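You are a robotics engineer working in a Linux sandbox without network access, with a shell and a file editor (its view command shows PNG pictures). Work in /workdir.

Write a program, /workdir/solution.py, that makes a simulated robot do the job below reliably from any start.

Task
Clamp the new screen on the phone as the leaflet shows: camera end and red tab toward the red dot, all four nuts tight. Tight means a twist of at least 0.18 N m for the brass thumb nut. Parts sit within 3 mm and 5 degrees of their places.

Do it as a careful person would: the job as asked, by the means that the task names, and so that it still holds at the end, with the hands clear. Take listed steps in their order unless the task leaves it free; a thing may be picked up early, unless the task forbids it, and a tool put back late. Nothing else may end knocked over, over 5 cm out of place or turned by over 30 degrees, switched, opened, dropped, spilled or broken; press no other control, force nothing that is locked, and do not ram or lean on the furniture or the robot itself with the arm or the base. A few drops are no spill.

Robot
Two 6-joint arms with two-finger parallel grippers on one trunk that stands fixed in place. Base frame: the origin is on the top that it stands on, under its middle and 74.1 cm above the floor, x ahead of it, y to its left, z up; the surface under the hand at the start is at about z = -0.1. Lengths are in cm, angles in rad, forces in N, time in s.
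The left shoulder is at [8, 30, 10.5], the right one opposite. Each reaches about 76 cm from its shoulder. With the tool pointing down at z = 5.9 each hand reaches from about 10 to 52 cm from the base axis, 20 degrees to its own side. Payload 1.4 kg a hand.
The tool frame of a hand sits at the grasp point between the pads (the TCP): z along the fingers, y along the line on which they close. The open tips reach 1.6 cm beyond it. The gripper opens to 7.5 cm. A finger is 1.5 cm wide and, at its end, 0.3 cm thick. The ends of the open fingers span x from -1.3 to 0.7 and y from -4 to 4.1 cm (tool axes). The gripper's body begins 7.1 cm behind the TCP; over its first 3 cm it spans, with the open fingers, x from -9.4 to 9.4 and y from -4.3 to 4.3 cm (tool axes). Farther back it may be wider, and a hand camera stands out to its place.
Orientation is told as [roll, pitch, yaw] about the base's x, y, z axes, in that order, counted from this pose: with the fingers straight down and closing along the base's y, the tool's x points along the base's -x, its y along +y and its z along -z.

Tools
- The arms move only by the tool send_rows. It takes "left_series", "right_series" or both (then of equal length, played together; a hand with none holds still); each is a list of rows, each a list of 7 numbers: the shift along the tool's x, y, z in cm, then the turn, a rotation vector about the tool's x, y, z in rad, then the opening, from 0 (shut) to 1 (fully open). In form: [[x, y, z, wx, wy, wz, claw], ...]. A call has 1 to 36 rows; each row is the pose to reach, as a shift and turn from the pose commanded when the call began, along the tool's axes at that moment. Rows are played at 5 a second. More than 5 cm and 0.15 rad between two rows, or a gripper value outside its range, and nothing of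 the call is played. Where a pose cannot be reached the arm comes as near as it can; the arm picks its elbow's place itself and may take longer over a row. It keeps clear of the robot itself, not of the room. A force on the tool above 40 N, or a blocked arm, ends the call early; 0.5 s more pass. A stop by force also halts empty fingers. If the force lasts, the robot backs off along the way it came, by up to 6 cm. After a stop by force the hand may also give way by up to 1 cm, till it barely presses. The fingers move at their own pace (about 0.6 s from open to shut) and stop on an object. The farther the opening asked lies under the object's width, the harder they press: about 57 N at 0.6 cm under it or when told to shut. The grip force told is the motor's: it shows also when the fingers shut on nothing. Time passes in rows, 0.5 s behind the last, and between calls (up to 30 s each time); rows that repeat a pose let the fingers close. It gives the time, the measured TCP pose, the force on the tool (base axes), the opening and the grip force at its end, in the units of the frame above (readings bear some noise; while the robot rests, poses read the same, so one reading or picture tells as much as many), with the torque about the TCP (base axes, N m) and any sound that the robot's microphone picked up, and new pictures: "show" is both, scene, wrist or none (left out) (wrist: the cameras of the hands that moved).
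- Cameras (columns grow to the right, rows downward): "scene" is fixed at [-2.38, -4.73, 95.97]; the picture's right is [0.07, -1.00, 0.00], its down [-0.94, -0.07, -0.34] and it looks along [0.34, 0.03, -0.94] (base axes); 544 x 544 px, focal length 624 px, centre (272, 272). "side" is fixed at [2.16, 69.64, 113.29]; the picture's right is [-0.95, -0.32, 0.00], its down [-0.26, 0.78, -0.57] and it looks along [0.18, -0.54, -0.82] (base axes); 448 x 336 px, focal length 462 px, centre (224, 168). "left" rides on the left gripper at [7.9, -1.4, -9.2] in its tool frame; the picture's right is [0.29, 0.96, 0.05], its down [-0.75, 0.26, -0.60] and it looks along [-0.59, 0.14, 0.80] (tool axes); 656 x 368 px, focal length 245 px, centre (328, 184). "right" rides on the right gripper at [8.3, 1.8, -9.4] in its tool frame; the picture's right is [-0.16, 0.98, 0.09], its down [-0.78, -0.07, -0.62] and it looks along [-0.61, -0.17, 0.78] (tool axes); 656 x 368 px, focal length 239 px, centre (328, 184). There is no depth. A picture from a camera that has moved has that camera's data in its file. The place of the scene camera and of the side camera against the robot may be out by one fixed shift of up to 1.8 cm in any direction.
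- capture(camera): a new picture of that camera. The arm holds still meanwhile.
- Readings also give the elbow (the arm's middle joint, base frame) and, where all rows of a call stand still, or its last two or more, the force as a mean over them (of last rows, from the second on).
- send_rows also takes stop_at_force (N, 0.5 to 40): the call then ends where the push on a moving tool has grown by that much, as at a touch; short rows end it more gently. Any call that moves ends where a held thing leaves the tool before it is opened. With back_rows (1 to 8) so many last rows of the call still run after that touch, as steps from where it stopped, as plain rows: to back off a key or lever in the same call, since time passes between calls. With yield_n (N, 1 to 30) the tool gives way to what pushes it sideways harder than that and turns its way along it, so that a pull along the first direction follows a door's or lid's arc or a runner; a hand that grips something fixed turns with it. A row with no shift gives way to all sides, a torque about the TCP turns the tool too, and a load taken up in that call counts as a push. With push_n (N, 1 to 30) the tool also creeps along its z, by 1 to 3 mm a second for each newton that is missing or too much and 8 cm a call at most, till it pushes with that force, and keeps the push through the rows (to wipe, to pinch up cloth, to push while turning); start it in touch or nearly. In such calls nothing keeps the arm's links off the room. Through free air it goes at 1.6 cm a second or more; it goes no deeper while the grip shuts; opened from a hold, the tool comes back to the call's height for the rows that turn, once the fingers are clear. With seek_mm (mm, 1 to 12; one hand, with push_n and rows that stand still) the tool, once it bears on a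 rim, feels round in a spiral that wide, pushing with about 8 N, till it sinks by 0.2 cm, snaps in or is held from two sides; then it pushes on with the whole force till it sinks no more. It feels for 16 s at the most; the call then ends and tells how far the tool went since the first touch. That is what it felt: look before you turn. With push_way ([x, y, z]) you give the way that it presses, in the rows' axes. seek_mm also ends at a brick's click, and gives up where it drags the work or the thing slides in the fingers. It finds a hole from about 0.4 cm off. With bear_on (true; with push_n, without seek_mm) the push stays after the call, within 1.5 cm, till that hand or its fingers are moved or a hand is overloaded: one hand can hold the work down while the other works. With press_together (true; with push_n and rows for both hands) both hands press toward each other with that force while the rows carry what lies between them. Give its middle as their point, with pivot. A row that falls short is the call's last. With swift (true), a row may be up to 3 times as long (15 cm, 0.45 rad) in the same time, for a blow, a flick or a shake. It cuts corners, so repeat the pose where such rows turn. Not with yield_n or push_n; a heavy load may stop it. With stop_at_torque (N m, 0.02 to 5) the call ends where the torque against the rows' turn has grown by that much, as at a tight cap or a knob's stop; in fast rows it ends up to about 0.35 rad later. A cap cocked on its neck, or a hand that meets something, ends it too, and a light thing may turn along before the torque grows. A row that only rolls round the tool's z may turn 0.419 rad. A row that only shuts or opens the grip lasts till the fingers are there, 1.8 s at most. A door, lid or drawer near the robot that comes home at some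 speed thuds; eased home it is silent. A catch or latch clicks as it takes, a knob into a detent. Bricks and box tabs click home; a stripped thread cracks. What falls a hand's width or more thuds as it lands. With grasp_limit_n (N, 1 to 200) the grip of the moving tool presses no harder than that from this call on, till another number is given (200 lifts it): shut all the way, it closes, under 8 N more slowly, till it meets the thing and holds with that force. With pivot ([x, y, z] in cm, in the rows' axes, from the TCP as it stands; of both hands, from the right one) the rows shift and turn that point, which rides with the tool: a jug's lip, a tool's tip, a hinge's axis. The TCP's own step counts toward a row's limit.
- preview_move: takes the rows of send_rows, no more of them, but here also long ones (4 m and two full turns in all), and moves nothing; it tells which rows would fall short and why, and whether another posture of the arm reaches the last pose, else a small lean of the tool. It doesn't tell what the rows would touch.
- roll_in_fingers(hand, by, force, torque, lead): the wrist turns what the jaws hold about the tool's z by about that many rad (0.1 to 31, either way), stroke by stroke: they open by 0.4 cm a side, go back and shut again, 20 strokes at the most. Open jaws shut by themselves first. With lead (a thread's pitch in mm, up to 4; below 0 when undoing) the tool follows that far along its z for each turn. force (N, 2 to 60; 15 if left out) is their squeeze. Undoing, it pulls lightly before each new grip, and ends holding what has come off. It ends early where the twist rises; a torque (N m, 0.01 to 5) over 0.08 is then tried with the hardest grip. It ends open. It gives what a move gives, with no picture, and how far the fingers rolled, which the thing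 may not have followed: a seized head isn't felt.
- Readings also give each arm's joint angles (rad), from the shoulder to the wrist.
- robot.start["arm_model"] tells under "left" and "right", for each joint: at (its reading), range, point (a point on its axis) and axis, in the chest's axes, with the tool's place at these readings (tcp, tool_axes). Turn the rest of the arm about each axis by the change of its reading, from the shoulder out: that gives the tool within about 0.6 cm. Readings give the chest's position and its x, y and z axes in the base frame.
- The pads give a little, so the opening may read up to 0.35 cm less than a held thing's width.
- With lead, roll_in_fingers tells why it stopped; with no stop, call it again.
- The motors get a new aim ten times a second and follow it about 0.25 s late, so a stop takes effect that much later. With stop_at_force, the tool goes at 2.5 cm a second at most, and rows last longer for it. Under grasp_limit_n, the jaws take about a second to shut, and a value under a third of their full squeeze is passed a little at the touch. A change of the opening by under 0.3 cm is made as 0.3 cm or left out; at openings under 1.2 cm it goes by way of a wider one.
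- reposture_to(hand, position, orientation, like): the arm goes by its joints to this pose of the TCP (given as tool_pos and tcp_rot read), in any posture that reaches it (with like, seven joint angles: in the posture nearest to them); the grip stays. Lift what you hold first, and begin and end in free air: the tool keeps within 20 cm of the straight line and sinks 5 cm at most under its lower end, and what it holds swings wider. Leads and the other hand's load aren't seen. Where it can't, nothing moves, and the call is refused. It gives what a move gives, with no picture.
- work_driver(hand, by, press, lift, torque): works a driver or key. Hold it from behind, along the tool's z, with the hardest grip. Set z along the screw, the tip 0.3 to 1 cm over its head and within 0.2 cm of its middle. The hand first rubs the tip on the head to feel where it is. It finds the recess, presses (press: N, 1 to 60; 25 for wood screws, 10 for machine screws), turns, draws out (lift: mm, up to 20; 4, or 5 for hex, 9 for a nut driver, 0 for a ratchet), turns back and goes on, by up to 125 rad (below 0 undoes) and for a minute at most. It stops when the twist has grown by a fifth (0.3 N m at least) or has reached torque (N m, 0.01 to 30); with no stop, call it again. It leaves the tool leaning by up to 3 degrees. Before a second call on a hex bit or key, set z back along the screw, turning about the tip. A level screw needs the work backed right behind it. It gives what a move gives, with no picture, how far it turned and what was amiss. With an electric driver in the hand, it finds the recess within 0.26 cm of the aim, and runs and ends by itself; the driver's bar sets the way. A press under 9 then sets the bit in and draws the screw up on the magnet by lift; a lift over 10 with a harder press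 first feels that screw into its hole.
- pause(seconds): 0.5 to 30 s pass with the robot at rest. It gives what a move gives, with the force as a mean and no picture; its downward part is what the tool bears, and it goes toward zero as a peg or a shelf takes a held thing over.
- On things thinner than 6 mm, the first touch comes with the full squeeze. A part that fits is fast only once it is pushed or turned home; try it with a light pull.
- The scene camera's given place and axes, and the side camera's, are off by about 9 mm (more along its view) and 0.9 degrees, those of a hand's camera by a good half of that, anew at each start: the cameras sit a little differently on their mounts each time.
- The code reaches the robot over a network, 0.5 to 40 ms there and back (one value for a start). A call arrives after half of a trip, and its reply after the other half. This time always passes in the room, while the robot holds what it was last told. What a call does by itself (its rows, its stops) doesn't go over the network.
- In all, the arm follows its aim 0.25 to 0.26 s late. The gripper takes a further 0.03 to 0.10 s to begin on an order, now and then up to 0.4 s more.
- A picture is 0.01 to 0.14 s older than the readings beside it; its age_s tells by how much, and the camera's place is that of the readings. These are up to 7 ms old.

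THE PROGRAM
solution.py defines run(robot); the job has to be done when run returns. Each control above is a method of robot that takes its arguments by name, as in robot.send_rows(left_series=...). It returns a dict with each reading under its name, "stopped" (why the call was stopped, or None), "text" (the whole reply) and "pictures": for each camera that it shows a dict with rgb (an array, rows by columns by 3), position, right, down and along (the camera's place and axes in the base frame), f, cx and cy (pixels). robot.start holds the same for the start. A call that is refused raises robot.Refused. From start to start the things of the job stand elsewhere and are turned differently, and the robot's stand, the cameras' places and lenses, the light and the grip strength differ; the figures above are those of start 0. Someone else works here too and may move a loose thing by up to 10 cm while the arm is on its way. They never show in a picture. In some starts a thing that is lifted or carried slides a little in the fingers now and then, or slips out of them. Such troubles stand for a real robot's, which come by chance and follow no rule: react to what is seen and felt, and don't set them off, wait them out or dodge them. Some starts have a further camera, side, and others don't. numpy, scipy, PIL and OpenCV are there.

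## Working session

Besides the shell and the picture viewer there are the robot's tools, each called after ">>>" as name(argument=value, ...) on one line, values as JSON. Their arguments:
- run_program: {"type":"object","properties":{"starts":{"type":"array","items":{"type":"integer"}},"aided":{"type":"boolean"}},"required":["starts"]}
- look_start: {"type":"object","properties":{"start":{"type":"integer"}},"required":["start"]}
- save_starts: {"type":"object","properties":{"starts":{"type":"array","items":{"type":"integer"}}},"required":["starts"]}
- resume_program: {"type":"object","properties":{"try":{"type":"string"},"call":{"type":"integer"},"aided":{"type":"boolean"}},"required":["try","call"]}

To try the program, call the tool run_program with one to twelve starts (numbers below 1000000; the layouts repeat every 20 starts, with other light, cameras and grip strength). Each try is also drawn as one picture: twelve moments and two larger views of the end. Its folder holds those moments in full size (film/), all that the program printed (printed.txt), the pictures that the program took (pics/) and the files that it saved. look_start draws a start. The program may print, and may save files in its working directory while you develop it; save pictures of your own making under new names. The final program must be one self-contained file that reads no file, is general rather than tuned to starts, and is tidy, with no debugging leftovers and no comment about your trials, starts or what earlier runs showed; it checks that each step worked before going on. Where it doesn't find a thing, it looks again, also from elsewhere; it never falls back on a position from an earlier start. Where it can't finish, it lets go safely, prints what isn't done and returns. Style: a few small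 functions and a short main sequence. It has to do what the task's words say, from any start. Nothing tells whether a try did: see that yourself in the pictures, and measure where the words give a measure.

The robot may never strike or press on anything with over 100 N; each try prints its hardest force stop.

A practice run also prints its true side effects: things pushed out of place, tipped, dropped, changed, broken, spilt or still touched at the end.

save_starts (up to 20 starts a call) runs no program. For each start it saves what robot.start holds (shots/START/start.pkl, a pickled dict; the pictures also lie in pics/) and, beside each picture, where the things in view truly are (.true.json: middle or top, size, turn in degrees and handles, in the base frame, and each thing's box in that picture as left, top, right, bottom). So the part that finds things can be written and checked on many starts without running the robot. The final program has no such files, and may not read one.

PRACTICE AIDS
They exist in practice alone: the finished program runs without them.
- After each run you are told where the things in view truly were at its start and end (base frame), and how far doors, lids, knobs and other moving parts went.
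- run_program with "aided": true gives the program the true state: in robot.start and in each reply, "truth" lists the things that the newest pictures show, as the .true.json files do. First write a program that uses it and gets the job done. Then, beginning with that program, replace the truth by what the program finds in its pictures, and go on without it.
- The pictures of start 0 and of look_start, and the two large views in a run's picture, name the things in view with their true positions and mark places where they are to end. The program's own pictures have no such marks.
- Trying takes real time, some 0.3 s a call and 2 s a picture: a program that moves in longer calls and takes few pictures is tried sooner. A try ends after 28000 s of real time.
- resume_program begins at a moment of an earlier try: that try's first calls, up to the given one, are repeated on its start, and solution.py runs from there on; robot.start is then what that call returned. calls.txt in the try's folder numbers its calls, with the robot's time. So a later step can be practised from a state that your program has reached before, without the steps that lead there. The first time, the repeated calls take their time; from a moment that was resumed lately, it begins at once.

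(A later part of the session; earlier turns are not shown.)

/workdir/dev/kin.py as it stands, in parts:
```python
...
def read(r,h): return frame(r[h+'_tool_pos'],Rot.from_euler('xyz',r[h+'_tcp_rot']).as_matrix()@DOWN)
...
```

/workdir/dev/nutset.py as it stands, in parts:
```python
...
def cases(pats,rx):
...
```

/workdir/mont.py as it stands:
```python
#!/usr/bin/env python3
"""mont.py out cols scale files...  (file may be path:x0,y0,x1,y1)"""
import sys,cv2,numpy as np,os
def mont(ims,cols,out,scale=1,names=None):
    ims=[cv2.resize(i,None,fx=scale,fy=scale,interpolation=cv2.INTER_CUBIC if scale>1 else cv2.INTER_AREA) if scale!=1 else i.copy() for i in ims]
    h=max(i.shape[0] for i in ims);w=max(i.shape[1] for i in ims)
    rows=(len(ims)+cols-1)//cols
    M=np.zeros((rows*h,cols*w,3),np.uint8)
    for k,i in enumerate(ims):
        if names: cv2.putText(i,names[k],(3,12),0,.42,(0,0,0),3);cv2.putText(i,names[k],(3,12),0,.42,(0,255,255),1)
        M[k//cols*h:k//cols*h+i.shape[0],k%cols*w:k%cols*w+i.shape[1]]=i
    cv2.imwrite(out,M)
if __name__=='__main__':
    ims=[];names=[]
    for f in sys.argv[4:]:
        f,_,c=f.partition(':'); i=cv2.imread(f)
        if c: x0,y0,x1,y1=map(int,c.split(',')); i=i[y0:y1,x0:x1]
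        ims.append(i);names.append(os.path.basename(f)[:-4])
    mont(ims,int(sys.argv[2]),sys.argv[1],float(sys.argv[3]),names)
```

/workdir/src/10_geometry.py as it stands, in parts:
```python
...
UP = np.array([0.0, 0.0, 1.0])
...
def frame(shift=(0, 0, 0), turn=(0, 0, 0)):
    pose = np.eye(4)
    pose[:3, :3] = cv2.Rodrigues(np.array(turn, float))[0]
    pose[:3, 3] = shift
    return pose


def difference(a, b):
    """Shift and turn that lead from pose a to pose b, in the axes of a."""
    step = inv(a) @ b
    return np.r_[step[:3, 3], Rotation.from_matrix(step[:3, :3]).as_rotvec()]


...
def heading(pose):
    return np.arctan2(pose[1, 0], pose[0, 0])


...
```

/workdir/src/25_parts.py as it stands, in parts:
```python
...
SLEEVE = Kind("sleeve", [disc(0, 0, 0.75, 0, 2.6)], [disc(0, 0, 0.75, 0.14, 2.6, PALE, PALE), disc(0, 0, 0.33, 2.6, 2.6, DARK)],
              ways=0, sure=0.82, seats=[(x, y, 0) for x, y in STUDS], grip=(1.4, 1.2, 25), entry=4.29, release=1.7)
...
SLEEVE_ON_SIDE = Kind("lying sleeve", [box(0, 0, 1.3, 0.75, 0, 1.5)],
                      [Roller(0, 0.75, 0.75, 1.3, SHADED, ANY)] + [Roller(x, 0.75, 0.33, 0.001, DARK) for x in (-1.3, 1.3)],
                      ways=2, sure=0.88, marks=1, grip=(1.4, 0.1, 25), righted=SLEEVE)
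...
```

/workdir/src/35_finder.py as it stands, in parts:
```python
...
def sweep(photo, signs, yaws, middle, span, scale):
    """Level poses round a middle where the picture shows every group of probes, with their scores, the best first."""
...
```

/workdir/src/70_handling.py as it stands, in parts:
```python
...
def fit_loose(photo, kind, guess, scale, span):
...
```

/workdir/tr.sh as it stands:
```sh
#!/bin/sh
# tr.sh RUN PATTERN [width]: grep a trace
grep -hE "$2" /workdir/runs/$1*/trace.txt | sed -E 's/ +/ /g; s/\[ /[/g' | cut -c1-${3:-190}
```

```bash
cd /workdir && cat src/45_survey* src/50_room* src/55_travel* src/60_plan*
```

```text
# ---------------------------------------------------------------- where the base and the arms truly are

class Survey:
    """A Kalman filter over both arms' joint offsets, the pose of the base and the size of the parts."""
    NOISE = np.diag(np.square([0.1, 0.1, 0.1, 0.004, 0.004, 0.005]))
    DRIFT = np.diag(np.square([0.0005] * 12 + [0.015, 0.015, 0, 0.001, 0]))
    SHOVE = np.diag(np.square([0] * 12 + [1, 1, 0, 0.1, 0]))

    def __init__(self, arms, base, scale):
        self.arms = arms
        self.adopt(np.r_[np.zeros(12), base[:3, 3], heading(base), scale])
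        self.spread = np.diag(np.square([0] * 12 + [2, 2, 0.6, 0.03, 0.02]))
        for k, arm in enumerate(arms):      # the offsets turn the tool much more than they shift it
            shifts = arm.chain(arm.zero)[1][:3] / 0.8
            loose = np.diag(1 / np.square([0.04, 0.04, 0.04, 0.06, 0.06, 0.09]))
            self.spread[6 * k:6 * k + 6, 6 * k:6 * k + 6] = inv(loose + shifts.T @ shifts)

    def adopt(self, state):
        self.state, self.base, self.scale = state, frame(state[12:15], state[15] * UP), state[16]
        self.bench = state[14] - SLAB * self.scale
        self.arms[0].offset, self.arms[1].offset = state[:6], state[6:12]

    def update(self, arm, view):
        """Take in the pose of the base as the arm's camera sees it."""
        view, before = scaled(view, 1 / self.scale), self.state

        def misfit(state):
            self.adopt(state)
            return difference(arm.pose(), self.base @ inv(arm.mount @ scaled(view, self.scale)))

        state, spread = before, self.spread + self.DRIFT
        for turn in range(3):
            miss = misfit(state)
            rates = np.transpose([(misfit(state + step) - miss) / 1e-5 for step in np.eye(17) * 1e-5])
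            if turn == 0 and miss @ np.linalg.solve(rates @ spread @ rates.T + self.NOISE, miss) > 25:
                spread = spread + self.SHOVE
            gain = spread @ rates.T @ inv(rates @ spread @ rates.T + self.NOISE)
            if turn == 0: trace("survey miss", miss * [10, 10, 10, 1e3, 1e3, 1e3])  #DEV
            state = before - gain @ (miss + rates @ (before - state))
        self.spread = spread - gain @ rates @ spread
        self.adopt(state)


# ---------------------------------------------------------------- what stands where

class Room:
    """The arms, the things as they were last seen, and the parts that are in their seats."""
    POLE = [disc(0, 0, 5.5, 0, 6), disc(0, 0, 4.5, 6, 11), disc(0, 0, 2.7, 11, 90)]
    SHOULDERS = [solid for y in (-30, 30) for solid in (box(6, y, 3.5, 10, 0, 2), disc(6, y, 6.5, 2, 12))]
    NEIGHBOURS = [box(70, y, 28, 30, 0, 30) for y in (-79, 79)]

    def __init__(self, robot):
        self.robot, self.arms = robot, [Arm(robot, "left"), Arm(robot, "right")]
        self.arms[0].berth, self.arms[1].berth = self.arms[0].swung(0.9, 24, 12), self.arms[1].swung(-0.2, 25, 12)
        self.other = dict(zip(self.arms, self.arms[::-1]))
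        self.parked_balls = {arm: np.vstack([arm.balls(arm.solve(arm.berth)[0], 0)[:18], [*apply(arm.berth, [-2, 0, -10]), 9]])
                             for arm in self.arms}
        self.survey = Survey(self.arms, frame(UP), 1.0)
        self.sightings = defaultdict(list)      # for each kind, pairs of score and pose, the surest first
        self.placed = []                # pairs of kind and seat
        self.turned = {}                # how far the nut in a seat has been turned
        self.awkward = []               # poses of the tool that have led to trouble
        self.mistaken = []              # poses where a part was sighted and could not be taken
        self.scene_error = np.eye(4)

    def open_seats(self, kind):
        return [seat for seat in kind.seats if (kind, seat) not in self.placed]

    def seat_pose(self, seat):
        return self.survey.base @ frame(np.multiply(seat, self.survey.scale))

    def assembly(self, shown=()):
        """The solids of the base and its parts; of those that are not shown, only what they hide counts."""
        return BASE.solids + [solid.shifted(seat) for kind, seat in self.placed
                              for solid in (kind.solids if kind in shown else kind.bulk)]

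    def things(self):
        """Kind, pose and scale of all that has been seen."""
        return [(kind, pose, 1 if kind is LEAFLET else self.survey.scale)
                for kind, sightings in self.sightings.items() for _, pose in sightings]

    def gaps(self, points, besides=()):
        """How far each point is from the nearest thing, besides those that stand at the given poses."""
        gaps = [solid.distance(points) for solid in self.POLE + self.SHOULDERS + self.NEIGHBOURS]
        for kind, pose, scale in self.things():
            local = apply(inv(pose), np.vstack([points] + [[*other[:2, 3], -9] for other in besides])) / scale
            gap = np.min([solid.distance(local) for solid in kind.bulk], axis=0) * scale
            if kind is LEAFLET or (gap[len(points):] > 0).all():
                gaps.append(gap[:len(points)])
        return np.min(gaps, axis=0)

    def clearance(self, arm, path, width, besides):
        balls, others = np.vstack([arm.balls(joints, width)[5:] for joints in path]), self.parked_balls[self.other[arm]]
        to_other_arm = (cdist(balls[:, :3], others[:, :3]) - others[:, 3]).min(1) - 1.5
        return (np.minimum(self.gaps(balls[:, :3], besides), to_other_arm) - balls[:, 3]).min()

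    def strain(self, arm, tool, width):
        """How ill a pose of the tool suits an arm: 0 if it is reached with room to spare."""
        if abs(arm.twist(tool)) > 2.3 or tool[2, 2] > -0.75 or arm.reach(tool @ frame([-4.4, 0, -16.5])) > 61:
            return 99
        joints, miss = arm.solve(tool, 0.05)
        if miss > 1:
            return 99
        cramped = max(0, 1.5 - self.clearance(arm, [joints], width, [tool]))
        tried = sum(norm(difference(tool, other) * [1, 1, 1, 10, 10, 10]) < 3 for other in self.awkward)
        return 30 * miss + 3 * arm.solve(raised(tool, 4), joints=joints)[1] + 5 * cramped ** 2 + 2 * tried

    def scene(self):
        photo = Photo(self.robot.capture(camera="scene")["pictures"]["scene"])
        photo.pose = self.scene_error @ photo.pose
        for arm in self.arms:
            photo.cover_balls(arm.balls(arm.joints, arm.width) * [1, 1, 1, 0.6])
        trace_photo(None, photo)  #DEV
        return photo

    def resting(self, photo, kind, pose):
        """A pose on the bench, moved along its line of sight onto the base or the plate if these are in the way."""
        ray = (photo.pose - pose)[:3, 3]
        steps = np.outer(np.arange(6, 0, -0.1), ray / ray[2])
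        supports = [(other, place) for other, place, _ in self.things() if other in (BASE, PLATE) and other is not kind]
        supports += [(other, self.seat_pose(seat)) for other, seat in self.placed if not other.small]
        for step, (other, place) in product(steps, supports):
            if other.bulk[0].distance(apply(inv(place), [pose[:3, 3] + step]) / self.survey.scale) < -0.3:
                return frame(step) @ pose
        return pose

    def note(self, photo, kinds, middle=(35, 0), span=48):
        """Take in where the picture shows things of these kinds; what it does not show is remembered."""
        scale = self.survey.scale
        for kind in kinds:
            for other, pose, size in self.things():
                if other is LEAFLET and kind is not LEAFLET:
                    photo.cover(pose, [solid.vertices() for solid in other.bulk])
                elif other is BASE and not kind.ways:
                    photo.cover(pose, [disc(x, y, 1.2, 0, 5.5).vertices() * size for x, y in STUDS])
            found = sweep(photo, kind.signs, kind.yaws, np.r_[middle, self.survey.bench + kind.level], span,
                          1 if kind is LEAFLET else scale)
            trace("  sweep", kind.name, [(round(float(s), 2), p[:2, 3].round(1).tolist()) for s, p in found if s > kind.sure - 0.1])  #DEV
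            new = [(score, self.resting(photo, kind, pose)) for score, pose in found if score > kind.sure and pose[0, 3] > -2]
            old = [(kind.sure + (0.3 if apart(pose, self.survey.base) < 7.5 else 0.05), pose) for _, pose in self.sightings[kind]
                   if all(apart(pose, other) > 2.5 for _, other in new)]
            rated = [(score - 0.04 * sum(apart(pose, other) < 2.5 for other in self.mistaken), pose) for score, pose in new + old]
            rated = sorted((sighting for sighting in rated if sighting[0] > kind.sure), key=lambda sighting: -sighting[0])
            self.sightings[kind] = rated[:len(self.open_seats(kind))]


# ---------------------------------------------------------------- getting about

def travel(room, arm, goal):
    """Go up, across and down to the goal, round anything tall, with the other arm out of the way."""
    if goal is not arm.berth:
        park(room, room.other[arm])
    height, width, ends = room.survey.bench + 11, 7.5 * arm.claw or arm.width, (arm.pose(), goal)
    first, last = (raised(pose, max(0, height - pose[2, 3])) for pose in ends)
    wanted = min(1.8, room.clearance(arm, [arm.solve(pose)[0] for pose in (first, last)], width, ends)) - 0.3
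    detours = [[]] + [[arm.swung(bearing, reach, height, twist)] for twist in (0, 1.3, -1.3) for reach in (28, 21, 36)
                      for bearing in np.linspace(arm.bearing(first), arm.bearing(last), 3)]

    def lack(detour):
        path = arm.path([*detour, last], 5, arm.solve(first)[0])
        inside = min(arm.reach(first), arm.reach(last), 19) - 1 - min(arm.reach(arm.pose(joints)) for joints in path)
        return max(inside / 4, wanted - room.clearance(arm, path, width, ends))

    missing, detour = cheapest(((lack(detour), detour) for detour in detours), 0)
    if detour or missing > 0: trace("  detour", missing, wanted, [p[:3, 3] for p in detour])  #DEV
    arm.move(first, *detour, last, goal)


def park(room, *arms):
    for arm in arms:
        if not arm.parked:
            travel(room, arm, arm.berth)
            arm.parked = True


def views(room):
    """Pictures of the bench from ever more places, each with the middle and span of what it shows."""
    yield room.scene(),
    park(room, *room.arms)
    yield room.scene(),
    for (bearing, reach, twist), arm in product(((0.5, 24, 0), (0, 22, 1.3), (0, 22, -1.3), (0, 36, 0), (1, 24, 0),
                                                (0.6, 34, 0), (1, 22, 1.3), (-0.4, 24, 0)), room.arms[::-1]):
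        inward = -np.sign(arm.points[0, 1])
        tool = arm.swung(inward * bearing, reach, room.survey.bench + 12, inward * twist)
        if room.strain(arm, tool, arm.width) < 8:
            travel(room, arm, tool)
            yield arm.look(), tool[:2, 3], 24
            yield room.scene(),


def find(room, kind):
    """How a thing of this kind lies, and where; it is looked for from other places until it shows."""
    for count, (photo, *area) in enumerate(views(room)):
        room.note(photo, PARTS[PARTS.index(kind):] if kind in PARTS and not area else [kind], *area)
        if count and not any(room.sightings[state] for state in states(kind)):
            room.note(photo, states(kind)[1:], *area)
        for state in states(kind)[::-1]:
            if room.sightings[state]:
                return state, room.sightings[state][0][1]
    room.mistaken = []
    raise Trouble(f"no {kind.name} is to be seen")


def see_base(room, arm, photo):
    """The pose of the base in a picture of the hand's camera, which also improves the survey."""
    survey, solids = room.survey, room.assembly([PLATE])
    fit = photo.fit(solids, survey.base, survey.scale, [0.5] * 3 + [0.02, 0.02, 0.03], reaches=(10, 8, 5, 3, 2, 2))
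    if fit.share < 0.6:
        start = photo.slide(solids, scaled(inv(photo.pose) @ survey.base, 1 / survey.scale), 4)
        wide = photo.fit(solids, survey.base, survey.scale, [2] * 3 + [0.1] * 3, start, (20, 14, 10, 8, 5, 3, 2, 2))
        fit = max(fit, wide, key=lambda fit: fit.count)
    trace("  base", fit.share, fit.count)  #DEV
    if fit.share < 0.45:
        raise Trouble("the base is not where it was")
    if not room.open_seats(PLATE):      # the plate has play on the studs, so it must not have the last word
        first = fit  #DEV
        fit = photo.fit(room.assembly(), fit.pose, survey.scale, [0.1, 0.1, 0.02, 0.002, 0.002, 0.01], reaches=(3, 2, 2))
        trace("  base2", fit.share, fit.count, difference(first.pose, fit.pose) * MM)  #DEV
    view = inv(photo.pose) @ fit.pose
    survey.update(arm, view)
    room.sightings[BASE] = [(1, survey.base)]
    return arm.pose() @ arm.mount @ view


def get_bearings(room):
    """Find leaflet and base, and learn from several views of the base where the hands and cameras truly are."""
    park(room, *room.arms)
    find(room, LEAFLET)
    guess, photo = find(room, BASE)[1], room.scene()
    ray = (photo.fit(BASE.solids, guess, 1, [2, 2, 10, 0.001, 0.001, 0.1]).pose - photo.pose)[:3, 3]
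    scale = (guess - photo.pose)[2, 3] / ray[2]
    survey = room.survey = Survey(room.arms, guess, scale)
    TR["survey"] = survey; trace("scale", scale, guess[:3, 3])  #DEV
    for arm in room.arms[::-1]:
        arm.calibrate()
        for twist in (0, 1.2, -1.2):
            tools = [tool_at(survey.base[:3, 3] + (8 if twist else 10) * UP, arm.bearing(survey.base) + twist * share)
                     @ frame([back, aside, 0]) for share in (1, 0.5) for back in (3.5, 0) for aside in (0, 3, -3)]
            travel(room, arm, cheapest(((-room.clearance(arm, [arm.solve(tool)[0]], 7.5, [survey.base]), tool)
                                        for tool in tools), -3)[1])
            see_base(room, arm, arm.look())
            fit = photo.fit(BASE.solids, guess, survey.scale, [2, 2, 4, 0.001, 0.001, 0.1])
            error = frame((survey.base - fit.pose)[:3, 3])
            room.sightings[LEAFLET] = [(1, error @ inv(room.scene_error) @ room.sightings[LEAFLET][0][1])]
            room.scene_error = error
    trace("survey", survey.state[:12] * 1e3, survey.state[12:16], survey.scale, error[:3, 3], true("base"))  #DEV
    return True


# ---------------------------------------------------------------- choosing an arm and a grip

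Hold = namedtuple("Hold", "arm lean grip")              # grip: the pose of the tool on the part
Move = namedtuple("Move", "hold start end seat")        # without a seat, the part is laid down to be taken anew


def holds(room, kind):
    flips = (0, np.pi) if kind.ways == 1 or kind.righted else (0,)
    leans = (0, 0.2, -0.2, 0.4, -0.4) + ((0.55, -0.55, 0.68, -0.65) if kind.small else ())
    height = kind.tips * room.survey.scale + 0.6
    return [Hold(arm, lean, tool_at((height + 0.45 * abs(lean)) * UP, flip, lean) @ frame(-UP))
            for lean, arm, flip in product(leans, room.arms, flips)]


def opening(room, kind):
    return min(7.5, kind.width * room.survey.scale + 1.7)


def stroke(room, arm, seat):
    """The yaws, from high to low, through which a hand can turn round a stud."""
    pose = raised(room.seat_pose(seat), 2.2)
    yaws = arm.bearing(pose) + np.arange(2.2, -2.3, -0.13)
    runs = groupby(yaws, lambda yaw: room.strain(arm, tool_at(pose[:3, 3], yaw), opening(room, NUT)) < 1.5)
    return max((list(run) for free, run in runs if free), key=len, default=[])


def best_turn(room, kind, hold, pose, twist=0.0):
    """What it costs to hold a part at a pose, and which of its like turns costs least."""
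    def cost(tool):
        return (room.strain(hold.arm, tool, opening(room, kind)) + 6 * abs(hold.lean)
                + 0.5 * (abs(hold.arm.twist(tool)) - twist) ** 2 + 0.03 * abs(hold.arm.reach(tool) - 28))

    return cheapest((cost(turned @ hold.grip), turned) for turned in turns(pose, kind.ways or 16))


def best_seat(room, kind, hold):
    """What it costs to put a part in with this hold, its pose there, and the seat."""
    offers = []
    for seat in room.open_seats(kind):
        pose = room.seat_pose(seat)
        if hold.lean and not kind.ways:
            offers.append((99, pose, seat))
        elif kind is NUT:
            yaws = stroke(room, hold.arm, seat)[2:] or [0]
            offers.append((5000 / len(yaws) ** 2.5, frame(pose[:3, 3], yaws[0] * UP), seat))
        else:
            offers.append((*best_turn(room, kind, hold, pose, 0 if kind.ways else 1.4), seat))
    return cheapest(offers)


def bare_spots(room, kind, start):
    """Poses on the bench where the scene camera sees room for a part and the fingers."""
    park(room, *room.arms)
    photo = room.scene()
    room.note(photo, PARTS[PARTS.index(states(kind)[0]) + 1:])
    shade = np.log(photo.rgb + 20)
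    busy = (cv2.morphologyEx(shade, cv2.MORPH_GRADIENT, np.ones((3, 3))).max(2) > 0.2) | (photo.covered > 0)
    half = kind.bulk[0].ring.max(0) * room.survey.scale + 1.5
    patch = np.array([[x, y, 0] for x in np.linspace(-half[0], half[0], 25) for y in np.linspace(-half[1], half[1], 15)])
    for x, y in product(range(10, 48, 3), range(-39, 42, 3)):
        if room.gaps(np.array([[x, y, -9]]))[0] > half[1]:
            for spot in turns(frame([x, y, room.survey.bench], heading(start) * UP), 12 if kind.ways else 1):
                points = apply(spot, patch)
                if busy[photo.index(photo.pixels(apply(inv(photo.pose), points)))].mean() < 0.02 and room.gaps(points).min() > 0:
                    yield spot


def plan_seating(room, kind, start):
    """The best move toward a seat: straight there, or to a spot where an arm gets a better grip."""
    options = [(hold, best_turn(room, kind, hold, start), best_seat(room, kind, hold)) for hold in holds(room, kind)]
    direct = cheapest((take[0] + put[0], Move(hold, take[1], *put[1:])) for hold, take, put in options)
    takers, putters = (sorted(options, key=lambda option: option[k][0])[:4 if kind.ways else 2] for k in (1, 2))
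    bound = takers[0][1][0] + putters[0][2][0] + 7

    def relay(spot):
        firsts = [(hold, take, best_turn(room, kind, hold, spot)) for hold, take, _ in takers]
        cost, move = cheapest((take[0] + lay[0], Move(hold, take[1], lay[1], None)) for hold, take, lay in firsts)
        if cost < 99:
            cost += min(best_turn(room, kind, hold, spot)[0] + put[0] for hold, _, put in putters)
        return cost + 4, move

    trace("  direct", direct[0], bound)  #DEV
    if direct[0] > bound:
        spots = sorted(bare_spots(room, kind, start), key=lambda spot: apart(spot, start) + apart(spot, room.survey.base))
        direct = cheapest([direct, cheapest(map(relay, spots), bound)])
    return direct


def plan_righting(room, kind, start):
    """The best move that tips a fallen part most of a quarter turn, or else lays it where that can be done."""
    heights = np.outer([kind.righted.height, -kind.height], UP) * room.survey.scale / 2
    tip = frame(heights[0], [0, -1.33, 0]) @ frame(heights[1])
    takers = sorted(((*best_turn(room, kind, hold, start), hold) for hold in holds(room, kind)), key=lambda taker: taker[0])
    ways = [(*taker, tip) for taker in takers if taker[0] < 30 and abs(taker[2].lean) > 0.6] + [(*takers[0], np.eye(4))]

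    def offers(spot):
        for cost, turned, hold, turn in ways:
            more, end = best_turn(room, states(kind)[0], hold._replace(grip=turn @ hold.grip), spot, 1.4 * (turn is not tip))
            yield cost + more + 25 * (turn is not tip), Move(hold, turned, end @ turn, None)

    spots = sorted(bare_spots(room, states(kind)[0], start),
                   key=lambda spot: apart(spot, start) - 5 * min(10, room.gaps(spot[None, :3, 3])[0]))
    return cheapest((cheapest(offers(spot)) for spot in spots[:25]), ways[0][0] + 8)


def plan(room, kind, start):
    cost, move = (plan_righting if kind.righted else plan_seating)(room, kind, start)
    trace("PLAN", kind.name, cost, move.hold.arm.side, move.hold.lean, *[(p[:2, 3].round(1).tolist(), round(float(move.hold.arm.reach(p))), round(float(move.hold.arm.twist(p @ move.hold.grip)), 1)) for p in (move.start, move.end)], move.seat)  #DEV
    if cost > 60:
        raise Trouble(f"neither arm can get at the {kind.name}")
    return move
```

```bash
cd /workdir && cat src/70_handling* src/80_nuts* src/90_run*; cat dev/nutset.py dev/drops.py dev.sh; cat dev/flip.py
```

```text
# ---------------------------------------------------------------- taking parts and putting them in

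Load = namedtuple("Load", "kind pose origin")           # a held part, its pose in the tool's frame, and where it lay
SHIFTS = [np.array([x, y, 0]) for x, y in ((0, 0), (1, 0), (-1, 0), (0, 1), (0, -1), (1, 1), (-1, -1), (1, -1), (-1, 1))]
SWAY = (0.65, -0.65, 0.65, -0.65, 0)                    # shakes a sleeve off the ledge where its stud's thread ends


def fit_loose(photo, kind, guess, scale, span):
    doubt = [1, 1, 0.4, 0.02, 0.02, 0.35 if kind.ways else 0.001] if kind.small else [1, 1, 1, 0.02, 0.02, 0.1]
    fit = photo.search(kind.solids, guess, scale, doubt, span)
    if not kind.small and fit.share < 0.75:     # it may lean on something
        leaning = [photo.fit(kind.solids, pose, scale, [2, 2, 2, 0.3, 0.3, 0.2], reaches=(30, 20, 14, 10, 8, 5, 3, 2, 2))
                   for pose in (fit.pose, guess, raised(guess, 2))]
        fit = max(fit, *leaning, key=lambda fit: fit.share)
    return fit


def see_part(room, arm, kind, guess, span):
    """The pose of a loose part, up to span from the guess."""
    photo, scale, fits = arm.look(), room.survey.scale, {}
    for state in states(kind):
        start = guess if state is kind or not state.ways else sweep(photo, state.signs, state.yaws, guess[:3, 3], 3, scale)[0][1]
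        fits[state] = fit_loose(photo, state, start, scale, span)
    state = max(fits, key=lambda state: fits[state].share + 0.1 * (state is NUT_ON_HEAD))
    fit = fits[state]
    room.sightings[kind].pop(0)
    trace("  see", kind.name, fit.share, fit.count, [round(float(f.share), 2) for f in fits.values()], difference(guess, fit.pose) * MM, near(kind, guess))  #DEV
    if fit.share < 0.42:
        raise Trouble(f"the {kind.name} is not where it was")
    room.sightings[state].insert(0, (1, levelled(fit.pose) if kind.small else fit.pose))
    if state is not kind:
        raise Trouble(f"the {kind.name} lies on another face")
    return room.sightings[kind][0][1]


def see_load(room, arm, photo):
    """Measure how the part sits in the fingers, and mask it in the picture."""
    kind, scale = arm.load.kind, room.survey.scale
    doubt = [0.1, 0.1, 0.002, 0.005, 0.005, 0.001] if kind.small else [0.4, 0.3, 0.3, 0.04, 0.04, 0.1]
    fit = photo.fit(kind.solids, arm.pose() @ arm.load.pose, scale, doubt, reaches=(5, 3, 2, 2))
    if not kind.small and fit.share < 0.6:
        fit = fit_loose(photo, kind, arm.pose() @ arm.load.pose, scale, 1.5)
    trace("  held", fit.share, fit.count, difference(arm.pose() @ arm.load.pose, fit.pose) * MM, arm.width / scale, near(kind, fit.pose))  #DEV
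    if abs(arm.width - kind.width * scale) > 0.4 or not kind.small and fit.share < 0.4:
        raise Trouble(f"the {kind.name} is not held well")
    arm.load = arm.load._replace(pose=inv(arm.pose()) @ fit.pose)
    photo.cover(fit.pose, [solid.vertices() * scale for solid in kind.bulk])


def touch_bench(room, hold, kind, pose):
    """A small part's distance does not show well, so feel for the bench beside it. Tell the part's pose."""
    arm, scale = hold.arm, room.survey.scale
    ray = pose[:3, 3] + kind.height * scale * UP - (arm.pose() @ arm.mount)[:3, 3]
    arm.creep(raised(pose @ hold.grip, 1 - kind.tips * scale))
    arm.lower(raised(pose @ hold.grip, -1.2 - kind.tips * scale))
    trace("  bench", arm.tip_height() - pose[2, 3], arm.tip_height() - room.survey.bench)  #DEV
    if abs(arm.tip_height() - pose[2, 3]) < 0.9:      # or else a finger stands on something other than the part does
        pose = frame(ray * (arm.tip_height() - pose[2, 3]) / ray[2]) @ pose
    doubt = [0.3, 0.3, 0.001] if hold.lean < 0.3 else [0.03, 0.3, 0.3]
    return levelled(arm.look().fit(kind.solids, pose, scale, doubt + [0.001] * 3, reaches=(5, 3, 2, 2)).pose)


def pick(room, kind, move):
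    arm, lean, grip = move.hold
    scale, pose = room.survey.scale, move.start
    top, arm.claw = (kind.height - kind.tips) * scale, opening(room, kind) / 7.5
    travel(room, arm, raised(pose @ grip, top + 3))
    pose = see_part(room, arm, kind, pose, 2.5)
    arm.creep(raised(pose @ grip, top + 1 + max(lean, 0)))
    pose = see_part(room, arm, kind, pose, 0.6)
    if kind.small:
        pose = touch_bench(room, move.hold, kind, pose)
        arm.creep(raised(pose @ grip, 0.15))
    arm.settle(pose @ grip)
    trace("  down", difference(arm.pose(), pose @ grip) * MM)  #DEV
    arm.grip(0, kind.force, 6)
    held = inv(arm.pose()) @ pose
    held[1, 3] = 0
    arm.load = Load(kind, held, room.sightings[kind].pop(0)[1])
    arm.move(raised(arm.pose(), 3), pace=1)
    see_load(room, arm, arm.look())


def let_go(arm, sway=()):
    """Open the fingers a little, sway them aside by these amounts and draw them up. Tell where the part was."""
    tool, load, arm.load = arm.pose(), arm.load, None
    arm.grip(arm.width + (1.6 if load.kind is NUT else 1), rows=3)
    for aside in sway:
        arm.creep(tool @ frame([0, aside, 0]))
    arm.move(raised(arm.pose(), 4), pace=1)
    return tool @ load.pose


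def lay_down(room, arm, pose):
    kind, tool = arm.load.kind, pose @ inv(arm.load.pose)
    travel(room, arm, raised(tool, 1.8))
    gap = arm.lower(raised(tool, -1))
    trace("  laid", gap - 1)  #DEV
    pose = let_go(arm)
    if kind.righted and tilt(pose) > 1:
        middle = apply(pose, kind.height / 2 * UP)
        kind, pose = kind.righted, frame([*middle[:2], room.survey.bench], heading(pose) * UP)
    room.sightings[kind].insert(0, (1, levelled(pose)))


def aim_at_seat(room, arm, seat):
    """The pose of the tool that brings its load to the entry above a seat, which is a pose in the base's frame."""
    photo, kind = arm.look(), arm.load.kind
    see_load(room, arm, photo)
    place = (room.survey.base if kind is PLATE else see_base(room, arm, photo)) @ seat      # the plate hides the base
    if not kind.ways:
        place = place @ frame(turn=heading(inv(place) @ arm.pose() @ arm.load.pose) * UP)
    trace("  off", difference(place, arm.pose() @ arm.load.pose) * MM)  #DEV
    return place @ frame(kind.entry * room.survey.scale * UP) @ inv(arm.load.pose)


def sink(room, arm, entry):
    """Lower the load from the entry. Tell whether it went in."""
    depth = arm.load.kind.entry * room.survey.scale - arm.load.kind.release
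    target = raised(entry, -depth)
    target[:2, 3] = arm.pose()[:2, 3]
    gap = arm.lower(target)
    trace("  sink", gap, depth)  #DEV
    return gap < max(0.6, depth - 0.8)


def put_in(room, arm, move):
    kind, seat = arm.load.kind, inv(room.survey.base) @ move.end
    seat[:3, 3] = np.multiply(move.seat, room.survey.scale)
    if kind.ways:
        seat = frame(seat[:3, 3], np.round(heading(seat) / np.pi) * np.pi * UP)
    hover = raised(room.survey.base @ seat, kind.entry * room.survey.scale + 1.6) @ inv(arm.load.pose)
    travel(room, arm, hover)
    for shift in SHIFTS[:{PLATE: 9, NUT: 1}.get(kind, 4)]:
        arm.poise(aim_at_seat(room, arm, seat), 0.7)
        entry = aim_at_seat(room, arm, seat) @ frame(0.17 * shift)
        arm.trim(entry, arm.load.pose[:3, 3], not kind.ways)
        arm.dip((arm.pose() - entry)[2, 3] + 0.35)
        trace("  DIP", difference(entry @ arm.load.pose, arm.pose() @ arm.load.pose) * MM)  #DEV
        if start_thread(room, arm, move.seat) if kind is NUT else sink(room, arm, entry):
            return let_go(arm, SWAY if kind is SLEEVE else ())
        arm.move(raised(arm.pose(), 1), hover, pace=1)
    raise Trouble(f"the {kind.name} does not go in")


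def check_seated(room, arm, kind, seat, released):
    """See that a part lies in its seat; if it still lies where it was released, it counts as loose again."""
    photo, scale = arm.look(), room.survey.scale
    place = see_base(room, arm, photo) @ frame(np.multiply(seat, scale))
    doubt = [0.3, 0.3, 0.2, 0.05, 0.05, 0.05] if kind.ways else [0.05, 0.05, 0.3, 0.01, 0.01, 0.001]
    fit = max((photo.fit(kind.solids, guess, scale, doubt) for guess in (place, released)), key=lambda fit: fit.count)
    trace("SEATED", kind.name, fit.share, fit.count, difference(place, fit.pose)[:3] * 10, tilt(fit.pose), near(kind, place))  #DEV
    off = max((fit.pose - place)[2, 3] - 0.05, apart(place, fit.pose), 6 * tilt(fit.pose))
    if fit.share < 0.2 or off > (1.2 if kind.small else 0.3):
        room.placed.remove((kind, seat))
        room.sightings[kind].insert(0, (1, levelled(fit.pose)))
        raise Trouble(f"the {kind.name} does not lie in its seat")


def bring(room, kind):
    """Take a part one move toward its seat. Tell whether it has arrived."""
    kind, pose = find(room, kind)
    room.mistaken.append(pose)
    move = plan(room, kind, pose)
    arm = move.hold.arm
    if kind is PLATE and move.seat:     # it will go on unseen, so survey the base from that very pose first
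        for height in (6, 3):
            travel(room, arm, raised(move.end @ move.hold.grip, height))
            see_base(room, arm, arm.look())
    room.awkward.append(move.start @ move.hold.grip)
    pick(room, kind, move)
    room.awkward[-1], room.mistaken = move.end @ move.hold.grip, []
    if move.seat:
        released = put_in(room, arm, move)
        room.placed.append((kind, move.seat))
        check_seated(room, arm, kind, move.seat, released)
    else:
        lay_down(room, arm, move.end)
    room.awkward.pop()
    return bool(move.seat)


# ---------------------------------------------------------------- the nuts

LEAD = 0.1 / (2 * np.pi)        # cm that a nut sinks for each rad
TIGHT = 0.3                     # N m by which the twist has to rise above that of free turning


def start_thread(room, arm, seat):
    """Turn the nut while pressing it on its stud. Tell whether it then withstands a light pull."""
    yaws, nut = stroke(room, arm, seat)[2:], arm.pose() @ arm.load.pose
    middle = np.r_[nut[:2, 3], arm.pose()[2, 3] - 0.35]
    arm.move(*(tool_at(middle, yaw) for yaw in yaws))
    height, room.turned[seat] = arm.pose()[2, 3], np.ptp(yaws)
    for lift in (0.3, 0.6, 0.6):
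        arm.creep(tool_at([*middle[:2], height + lift], yaws[-1]))
    trace("  THREAD", (height - middle[2] - 0.35) * 10, (arm.pose()[2, 3] - height) * 10, arm.width)  #DEV
    return arm.pose()[2, 3] < height + 0.15


def turn_tight(arm, middle, yaws):
    """Turn in short steps, the first with open fingers to learn the friction. Tell whether the twist rose enough."""
    twists = []
    for yaw in yaws[1:]:
        arm.move(tool_at(middle, yaw))
        twists.append(arm.reply[arm.side + "_torque"][2])
        if twists[-1] > max(np.median(twists[:1] + twists[:-4]), 0.08) + TIGHT:
            trace("  TWISTS", len(twists), twists[-7:], arm.width)  #DEV
            return True
        if arm.claw:
            arm.grip(0, 45, 5)
    trace("  twists", min(twists), np.median(twists), max(twists), arm.width)  #DEV
    return False


def screw_down(room, seat):
    """Turn a nut down, stroke by stroke: briskly while it must be loose, and then by feel until it is tight."""
    if seat in room.open_seats(NUT):
        return bring(room, NUT) and False
    place, width = room.seat_pose(seat), opening(room, NUT)
    arm = max(room.arms, key=lambda arm: len(stroke(room, arm, seat)[:28]) - 0.1 * abs(arm.reach(place) - 28))
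    yaws, thread, arm.claw = stroke(room, arm, seat), (NUT.entry * room.survey.scale - 0.06) / LEAD, width / 7.5
    travel(room, arm, tool_at(place[:3, 3] + 5.5 * UP, yaws[0]))
    check_seated(room, arm, NUT, seat, raised(place, NUT.release))
    arm.settle(tool_at(room.seat_pose(seat)[:3, 3] + 4.2 * UP, yaws[0]))
    while room.turned[seat] < thread + 25:
        to_go = thread - room.turned[seat]
        place = see_base(room, arm, arm.look()) @ frame(np.multiply(seat, room.survey.scale))
        middle = place[:3, 3] + (1.6 + max(0.5, to_go * LEAD + 0.15)) * UP
        trace("  NUT", to_go, difference(arm.pose(), place)[:3] * 10, near(NUT, place))  #DEV
        arm.settle(tool_at(middle, yaws[0]))
        trace("  centred", difference(arm.pose(), place)[:3] * 10)  #DEV
        room.turned[seat] += np.ptp(yaws)
        if to_go > np.ptp(yaws) + 3:
            arm.grip(0, 18, 5)
            arm.move(*(tool_at(middle, yaw) for yaw in yaws[1:]))
        elif turn_tight(arm, middle, yaws):
            arm.grip(width, rows=3)
            arm.move(raised(arm.pose(), 4), pace=1)
            return True
        trace("  turned", difference(arm.pose(), place)[:3] * 10, arm.width, arm.reply[arm.side + "_torque"][2])  #DEV
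        arm.grip(width, rows=3)
        arm.move(*(tool_at(middle + 0.3 * UP, yaw) for yaw in yaws[::-1]))
    raise Trouble("a nut does not get tight")


# ---------------------------------------------------------------- the job

def recover(room):
    """Put back what is held and clear the hands away."""
    if any(arm.adrift for arm in room.arms):
        for arm in room.arms:
            arm.rest()
    for arm in room.arms:
        if arm.load and arm.width > 0.8:
            lay_down(room, arm, arm.load.origin)
        arm.load = None
        if not arm.claw:
            arm.grip(arm.width + 1.6, rows=3)
    park(room, *room.arms)


def persist(room, step, *arguments):
    """Repeat a step until it has worked, clearing up after each trouble."""
    trouble = None
    for _ in range(14):
        try:
            if trouble:
                recover(room)
            trouble = None
            trace("=====", step.__name__, *[getattr(a, "name", a) for a in arguments])  #DEV
            if step(room, *arguments):
                return
        except (Trouble, room.robot.Refused) as error:
            trouble = error
            trace("TROUBLE", error)  #DEV
            print(f"Trying again: {error}.")
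    raise Trouble(trouble or "no way was found")


def run(robot):
    robot = Spy(robot)  #DEV
    room = Room(robot)
    try:
        persist(room, get_bearings)
        for kind in PARTS:
            for _ in kind.seats:
                persist(room, bring, kind)
        for seat in 2 * NUT.seats:
            if TR.get("skip"): break  #DEV
            persist(room, screw_down, seat)
        print("The screen is clamped and all four nuts are tight.")
    except Trouble as trouble:
        print(f"Not done: {trouble}.")
    recover(room)
exec(open('/workdir/dev/lib.py').read())
def cases(pats,rx):
  for run in sorted(sum((glob.glob(f'runs/{p}*') for p in pats),[])):
    for l in open(run+'/trace.txt'):
        if not re.search(rx,l): continue
        n=int(l[1:].split()[0]);ph=load(glob.glob(f'{run}/dbg/{n:04d}_?.pkl')[0]);st=ph.d['state'];sc=st[16];bench=st[14]-SLAB*sc
        m=re.findall(r'\[\((\[.*\]), (.*), (\d+)\)\]',l)
        if not m: continue
        c,yaw,tl=eval(','.join(m[0]))
        if norm(np.array(c[:2])-ph.tool[:2,3])>4: continue
        yield run[5:8]+'_'+run[14:]+'/'+str(n),ph,sc,bench,c,yaw,tl
TR.update(skip=True, cap=1700)
LEFT = {PHONE: 1, SCREEN: 1, PAD: 1, SLEEVE: 2, PLATE: 1, NUT: 2}
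import sys
_send = Arm.send
def send(self, aims, **o):
    if 'rng' not in TR:
        TR['rng'] = np.random.default_rng(int(self.robot.start['pictures']['scene']['rgb'].sum()))
        for k in (PHONE, SCREEN, PAD, PLATE): LEFT[k] = int(TR['rng'].random() < BIG)
    if self.load and LEFT.get(self.load.kind) and sys._getframe(2).f_code.co_name == 'travel' and sys._getframe(3).f_code.co_name == 'put_in':
        LEFT[self.load.kind] -= 1
        aims = aims[:TR['rng'].integers(2, len(aims) - 1)]
        _send(self, aims)
        self.claw = min(1, (self.width + 1.2) / 7.5)
        _send(self, aims[-1:] * 2)
        self.load, self.adrift = None, True
        raise Trouble('DROP left the tool')
    _send(self, aims, **o)
Arm.send = send
BIG = 0
#!/bin/sh
# dev build: sources + tracing + an experiment
cd /workdir && cat src/*.py dev/trace.py "$@" > solution.py
exec(open('/workdir/dev/lib.py').read())
R=[]
for run in sorted(sum((glob.glob(f'runs/{p}*') for p in sys.argv[1:]),[])):
    for l in open(run+'/trace.txt'):
        if not re.search(r'see (upturned )?nut \d',l): continue
        n=int(l[1:].split()[0]);ph=load(glob.glob(f'{run}/dbg/{n:04d}_?.pkl')[0]);st=ph.d['state'];sc=st[16];bench=st[14]-SLAB*sc
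        flipped=int(re.findall(r'(\d+)\)\]',l)[0])>90
        s,g=sweep(ph,NUT.signs,[0],np.r_[ph.tool[:2,3],bench],3,sc)[0]
        if s<.4: continue
        d=[1,1,.15,.02,.02,.001]
        a=ph.search(NUT.solids,g,sc,d,1);b=ph.search(NUT_ON_HEAD.solids,g,sc,d,1)
        o=ph.search(NUT.solids[:1],g,sc,d,1)
        ring=disc(0,0,.2,0,0).vertices()
        dark=[ph.tones[(DARK,*ph.index(ph.pixels(apply(inv(ph.pose)@o.pose,(ring+h*UP)*sc))))].mean() for h in (1.3,1.83)]
        R.append((flipped,round(a.share,2),round(b.share,2),a.count,b.count,round(o.share,2),round(dark[0]-dark[1],2),run[5:]+'/'+str(n)))
R=[tuple(x.item() if hasattr(x,'item') else x for x in r) for r in R]
print(len(R))
for r in sorted(R,key=lambda r:r[1]-r[2])[:12]: print(r)
print()
for r in sorted(R,key=lambda r:r[6])[:12]: print(r)
```

```bash
cd /workdir && cat dev/lib.py | head -60; cat > /tmp/t1.py <<'E'
exec(open('/workdir/dev/nutset.py').read())
ims=[]
for name,ph,sc,bench,c,yaw,tl in cases(['028'], r'see lying sleeve \d'):
    k=SLEEVE_ON_SIDE
    s,g=sweep(ph,k.signs,k.yaws,np.r_[ph.tool[:2,3],bench],4,sc)[0]
    f=fit_loose(ph,k,g,sc,2.5)
    u=fit_loose(ph,SLEEVE,g,sc,2.5)
    g2=frame(g[:3,3]+[.8,-.8,0],(heading(g)+.3)*UP)
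    f2=fit_loose(ph,k,g2,sc,2.5)
    print(name,tl,round(float(s),2),'yaw',round(np.degrees(heading(g))),round(np.degrees(heading(f.pose))),yaw,'share',round(f.share,2),f.count,'pert',round(f2.share,2),(difference(f.pose,f2.pose)).round(2),'upright',round(u.share,2),u.count)
E
python3 /tmp/t1.py
```

```text
import pickle,sys,glob,json,os,re
for f in sorted(glob.glob('/workdir/src/*.py')): exec(compile(open(f).read(),f,'exec'))
sys.path.append('/workdir');from mont import mont
np.set_printoptions(precision=3,suppress=True,linewidth=190)
def trace(*a): pass
def trace_fit(photo,at,met): photo.marks=getattr(photo,'marks',[])+[(at,met)]
def load(path):
    d=pickle.load(open(path if path.endswith('pkl') else path+'.pkl','rb'));run=os.path.dirname(os.path.dirname(path))
    d['pic']['rgb']=cv2.imread(f"{run}/pics/{d['pic']['png']}")[:,:,::-1]
    ph=Photo(d['pic']);ph.pose=d['pose'];ph.d=d;ph.tool=d['pose']@inv(d['mount']);ph.cover(ph.tool,Fingers(d['width']).hulls());return ph
def draw(ph,z=2,last=None):
    im=cv2.resize(np.clip(ph.rgb[:,:,::-1],0,255).astype(np.uint8),None,fx=z,fy=z,interpolation=cv2.INTER_CUBIC)
    for at,met in getattr(ph,'marks',[])[last:]:
        for p,g in zip(at,met): cv2.circle(im,tuple((np.clip((p+.5)*z-.5,-99,4000)*4).round().astype(int).tolist()),4,(255,0,255) if g else (0,255,255),-1,cv2.LINE_AA,2)
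    return im
def rect(ph,P,hx,hy,res,sc=1):
    x,y=np.meshgrid(np.arange(-hx,hx,res),-np.arange(-hy,hy,res))
    uv=ph.pixels(apply(inv(ph.pose)@P,np.stack([x,y,0*x],-1)*sc)).astype(np.float32)
    return np.clip(cv2.remap(ph.rgb,uv,None,cv2.INTER_CUBIC)[:,:,::-1],0,255).astype(np.uint8)
def moves(run):
    out=[];f=open(f'/workdir/runs/{run}/moves.pkl','rb')
    while 1:
        try: out.append(pickle.load(f))
        except EOFError: return out
def truth(i):
    out={}
    for c in ('scene','side','left','right'):
        T=json.load(open(f'/workdir/shots/{i}/pics/000_{c}.true.json'));T=T if isinstance(T,list) else T.get('things',T)
        for t in T:
            L=out.setdefault(t['name'].split()[-1] if 'leaflet' not in t['name'] or 'press' in t['name'] else 'other',[])
            if not any(t['centre']==u['centre'] for u in L): t['cam']=c;t['pose']=frame(t['centre'][:2]+[t['foot_top_z'][0]],np.radians(t['yaw'])*UP);L.append(t)
    return out
def start(i): return pickle.load(open(f'/workdir/shots/{i}/start.pkl','rb'))
def loads(path):
    d=pickle.load(open(path+'.pkl','rb'));run=os.path.dirname(os.path.dirname(path))
    d['pic']['rgb']=cv2.imread(f"{run}/pics/{d['pic']['png']}")[:,:,::-1]
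    ph=Photo(d['pic']);ph.pose=d['pose'];ph.d=d;ph.covered=np.unpackbits(d['covered'])[:544*544].reshape(544,544).copy();return ph
def outlined(ph,z=1):
    im=draw(ph,z);c=cv2.findContours(cv2.resize(ph.covered,None,fx=z,fy=z,interpolation=0),cv2.RETR_LIST,cv2.CHAIN_APPROX_SIMPLE)[0];cv2.drawContours(im,c,-1,(0,0,255),1);return im
028_62/276 90 0.95 yaw 20 12 104.0 share 0.91 82 pert 0.87 [ 0.04 -0.02 -0.03 -0.   -0.    0.  ] upright 0.19 18
028_62/278 90 0.89 yaw 5 12 104.0 share 0.86 77 pert 0.86 [ 0.01 -0.   -0.01 -0.   -0.    0.  ] upright 0.11 15
028_62/346 90 0.94 yaw 30 25 -64.0 share 0.74 73 pert 0.74 [ 0.01 -0.   -0.   -0.   -0.    0.  ] upright 0.22 21
028_62/348 90 0.88 yaw 15 25 -64.0 share 0.76 75 pert 0.76 [ 0. -0. -0. -0. -0.  0.] upright 0.18 18
028_63/356 90 0.95 yaw 30 39 129.0 share 0.7 73 pert 0.7 [-0. -0.  0. -0.  0.  0.] upright 0.35 34
028_63/358 90 0.89 yaw 30 38 129.0 share 0.8 76 pert 0.8 [ 0. -0.  0. -0. -0.  0.] upright 0.28 28
028_67/326 90 0.91 yaw 145 141 -129.0 share 0.91 82 pert 0.74 [-0.06  0.03 -0.04  0.    0.01  0.01] upright 0.14 23
028_67/332 90 0.98 yaw 155 144 -129.0 share 0.72 68 pert 0.51 [-1.03  0.39 -0.56 -0.   -0.02  0.09] upright 0.19 25
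028_67/338 90 0.86 yaw 155 143 -129.0 share 0.73 68 pert 0.46 [-0.32  0.44 -0.39 -0.    0.01  0.15] upright 0.25 34
028_67/356 90 0.88 yaw 155 142 -129.0 share 0.87 82 pert 0.62 [-0.69  0.23 -0.36 -0.    0.03  0.04] upright 0.19 25
028_68/326 90 0.98 yaw 105 116 26.0 share 0.84 80 pert 0.83 [-0.03  0.01  0.02  0.    0.    0.  ] upright 0.27 35
028_68/332 90 0.94 yaw 120 116 26.0 share 0.79 77 pert 0.79 [-0.03  0.01  0.02 -0.    0.   -0.  ] upright 0.26 34
028_68/338 90 0.95 yaw 115 116 26.0 share 0.88 82 pert 0.84 [-0.06  0.02  0.03 -0.    0.   -0.  ] upright 0.29 34
028_71/232 90 0.96 yaw 90 88 -2.0 share 0.59 67 pert 0.61 [-0.04  0.   -0.02  0.    0.    0.  ] upright 0.28 29
028_71/238 90 0.94 yaw 95 88 -2.0 share 0.63 68 pert 0.63 [-0.04  0.   -0.02  0.    0.    0.  ] upright 0.19 23
028_71/244 90 0.79 yaw 90 87 -2.0 share 0.7 72 pert 0.7 [-0.03  0.01  0.02  0.    0.    0.  ] upright 0.12 14
028_71/250 90 0.65 yaw 5 -1 -178.0 share 0.46 54 pert 0.56 [ 0.   -0.23  0.3  -0.   -0.    0.  ] upright 0.28 30
028_71/256 90 0.85 yaw 150 162 -178.0 share 0.27 28 pert 0.44 [-6.27  1.06  0.94 -0.   -0.01  0.22] upright 0.25 28
028_71/258 90 0.8 yaw 120 105 -178.0 share 0.36 34 pert 0.32 [ 0.19 -0.25 -0.34 -0.    0.    0.73] upright 0.14 20
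028_71/271 90 0.49 yaw 20 0 -178.0 share 0.32 43 pert 0.27 [ 0.88 -0.63  0.1  -0.   -0.    0.73] upright 0.02 18
028_71/277 90 0.77 yaw 130 98 -178.0 share 0.58 55 pert 0.28 [-5.18 -4.25  0.72  0.   -0.    1.19] upright 0.11 14
```

```bash
cd /workdir && ./mont.py v/a.png 2 1.2 runs/028_start71/dbg/0244_?.jpg runs/028_start71/dbg/0250_?.jpg runs/028_start71/dbg/0256_?.jpg runs/028_start71/dbg/0258_?.jpg runs/028_start71/dbg/0271_?.jpg runs/028_start71/dbg/0277_?.jpg; ./tr.sh 028_start71 'see lying|PLAN lying|TROUBLE' 200 | tail -22
```

```text
[271 406s] TROUBLE the lying sleeve is not where it was
[275 412s] PLAN lying sleeve 13.229 left 0.68 ([13.7, -9.7], 40, 0.2) ([15.3, 9.3], 23, 0.7) None
[277 421s] see lying sleeve 0.316 33 [0.16, 0.32] [-2.03 -5.4 0.77 -0.27 -4.11 -228.27] [([14.3, -10.0, 1.3], -178.0, 90)]
[277 421s] TROUBLE the lying sleeve is not where it was
[281 427s] PLAN lying sleeve 10.623 left 0.68 ([45.0, -4.7], 52, -0.5) ([42.7, 11.3], 41, 1.6) None
[283 435s] see lying sleeve 0.248 30 [0.18, 0.25] [-3.19 -5.72 0.25 0.14 -0.52 101. ] [([27.1, -16.5, 2.0], -171.0, 0)]
[283 435s] TROUBLE the lying sleeve is not where it was
[287 441s] PLAN lying sleeve 12.623 left 0.68 ([45.0, -4.7], 52, -0.5) ([42.7, 11.3], 41, 1.6) None
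[289 449s] see lying sleeve 0.212 23 [0.18, 0.21] [-5.75 -6.44 0.5 0.21 1.89 52.48] [([27.1, -16.5, 2.0], -171.0, 0)]
[289 449s] TROUBLE the lying sleeve is not where it was
[293 455s] PLAN lying sleeve 10.756 left 0.68 ([44.8, -7.6], 54, -0.6) ([42.6, 11.4], 41, 1.4) None
[295 462s] see lying sleeve 0.188 20 [0.19, 0.13] [35.72 -7.07 -1.59 0.9 5.52 0. ] [([27.1, -16.5, 2.0], -171.0, 0)]
[295 462s] TROUBLE the lying sleeve is not where it was
[299 468s] PLAN lying sleeve 12.756 left 0.68 ([44.8, -7.6], 54, -0.6) ([42.6, 11.4], 41, 1.4) None
[301 475s] see lying sleeve 0.195 22 [0.19, 0.16] [35.22 -7.78 -1.32 2.68 4.25 0. ] [([27.1, -16.5, 2.0], -171.0, 0)]
[301 475s] TROUBLE the lying sleeve is not where it was
[305 481s] PLAN lying sleeve 127.032 left 0 ([-0.6, 4.2], 27, 2.4) ([19.0, 6.0], 27, 1.3) None
[305 481s] TROUBLE neither arm can get at the lying sleeve
[307 481s] PLAN lying sleeve 127.032 left 0 ([-0.6, 4.2], 27, 2.4) ([19.0, 6.0], 27, 1.3) None
[307 481s] TROUBLE neither arm can get at the lying sleeve
[309 481s] PLAN lying sleeve 127.032 left 0 ([-0.6, 4.2], 27, 2.4) ([19.0, 6.0], 27, 1.3) None
[309 481s] TROUBLE neither arm can get at the lying sleeve
```

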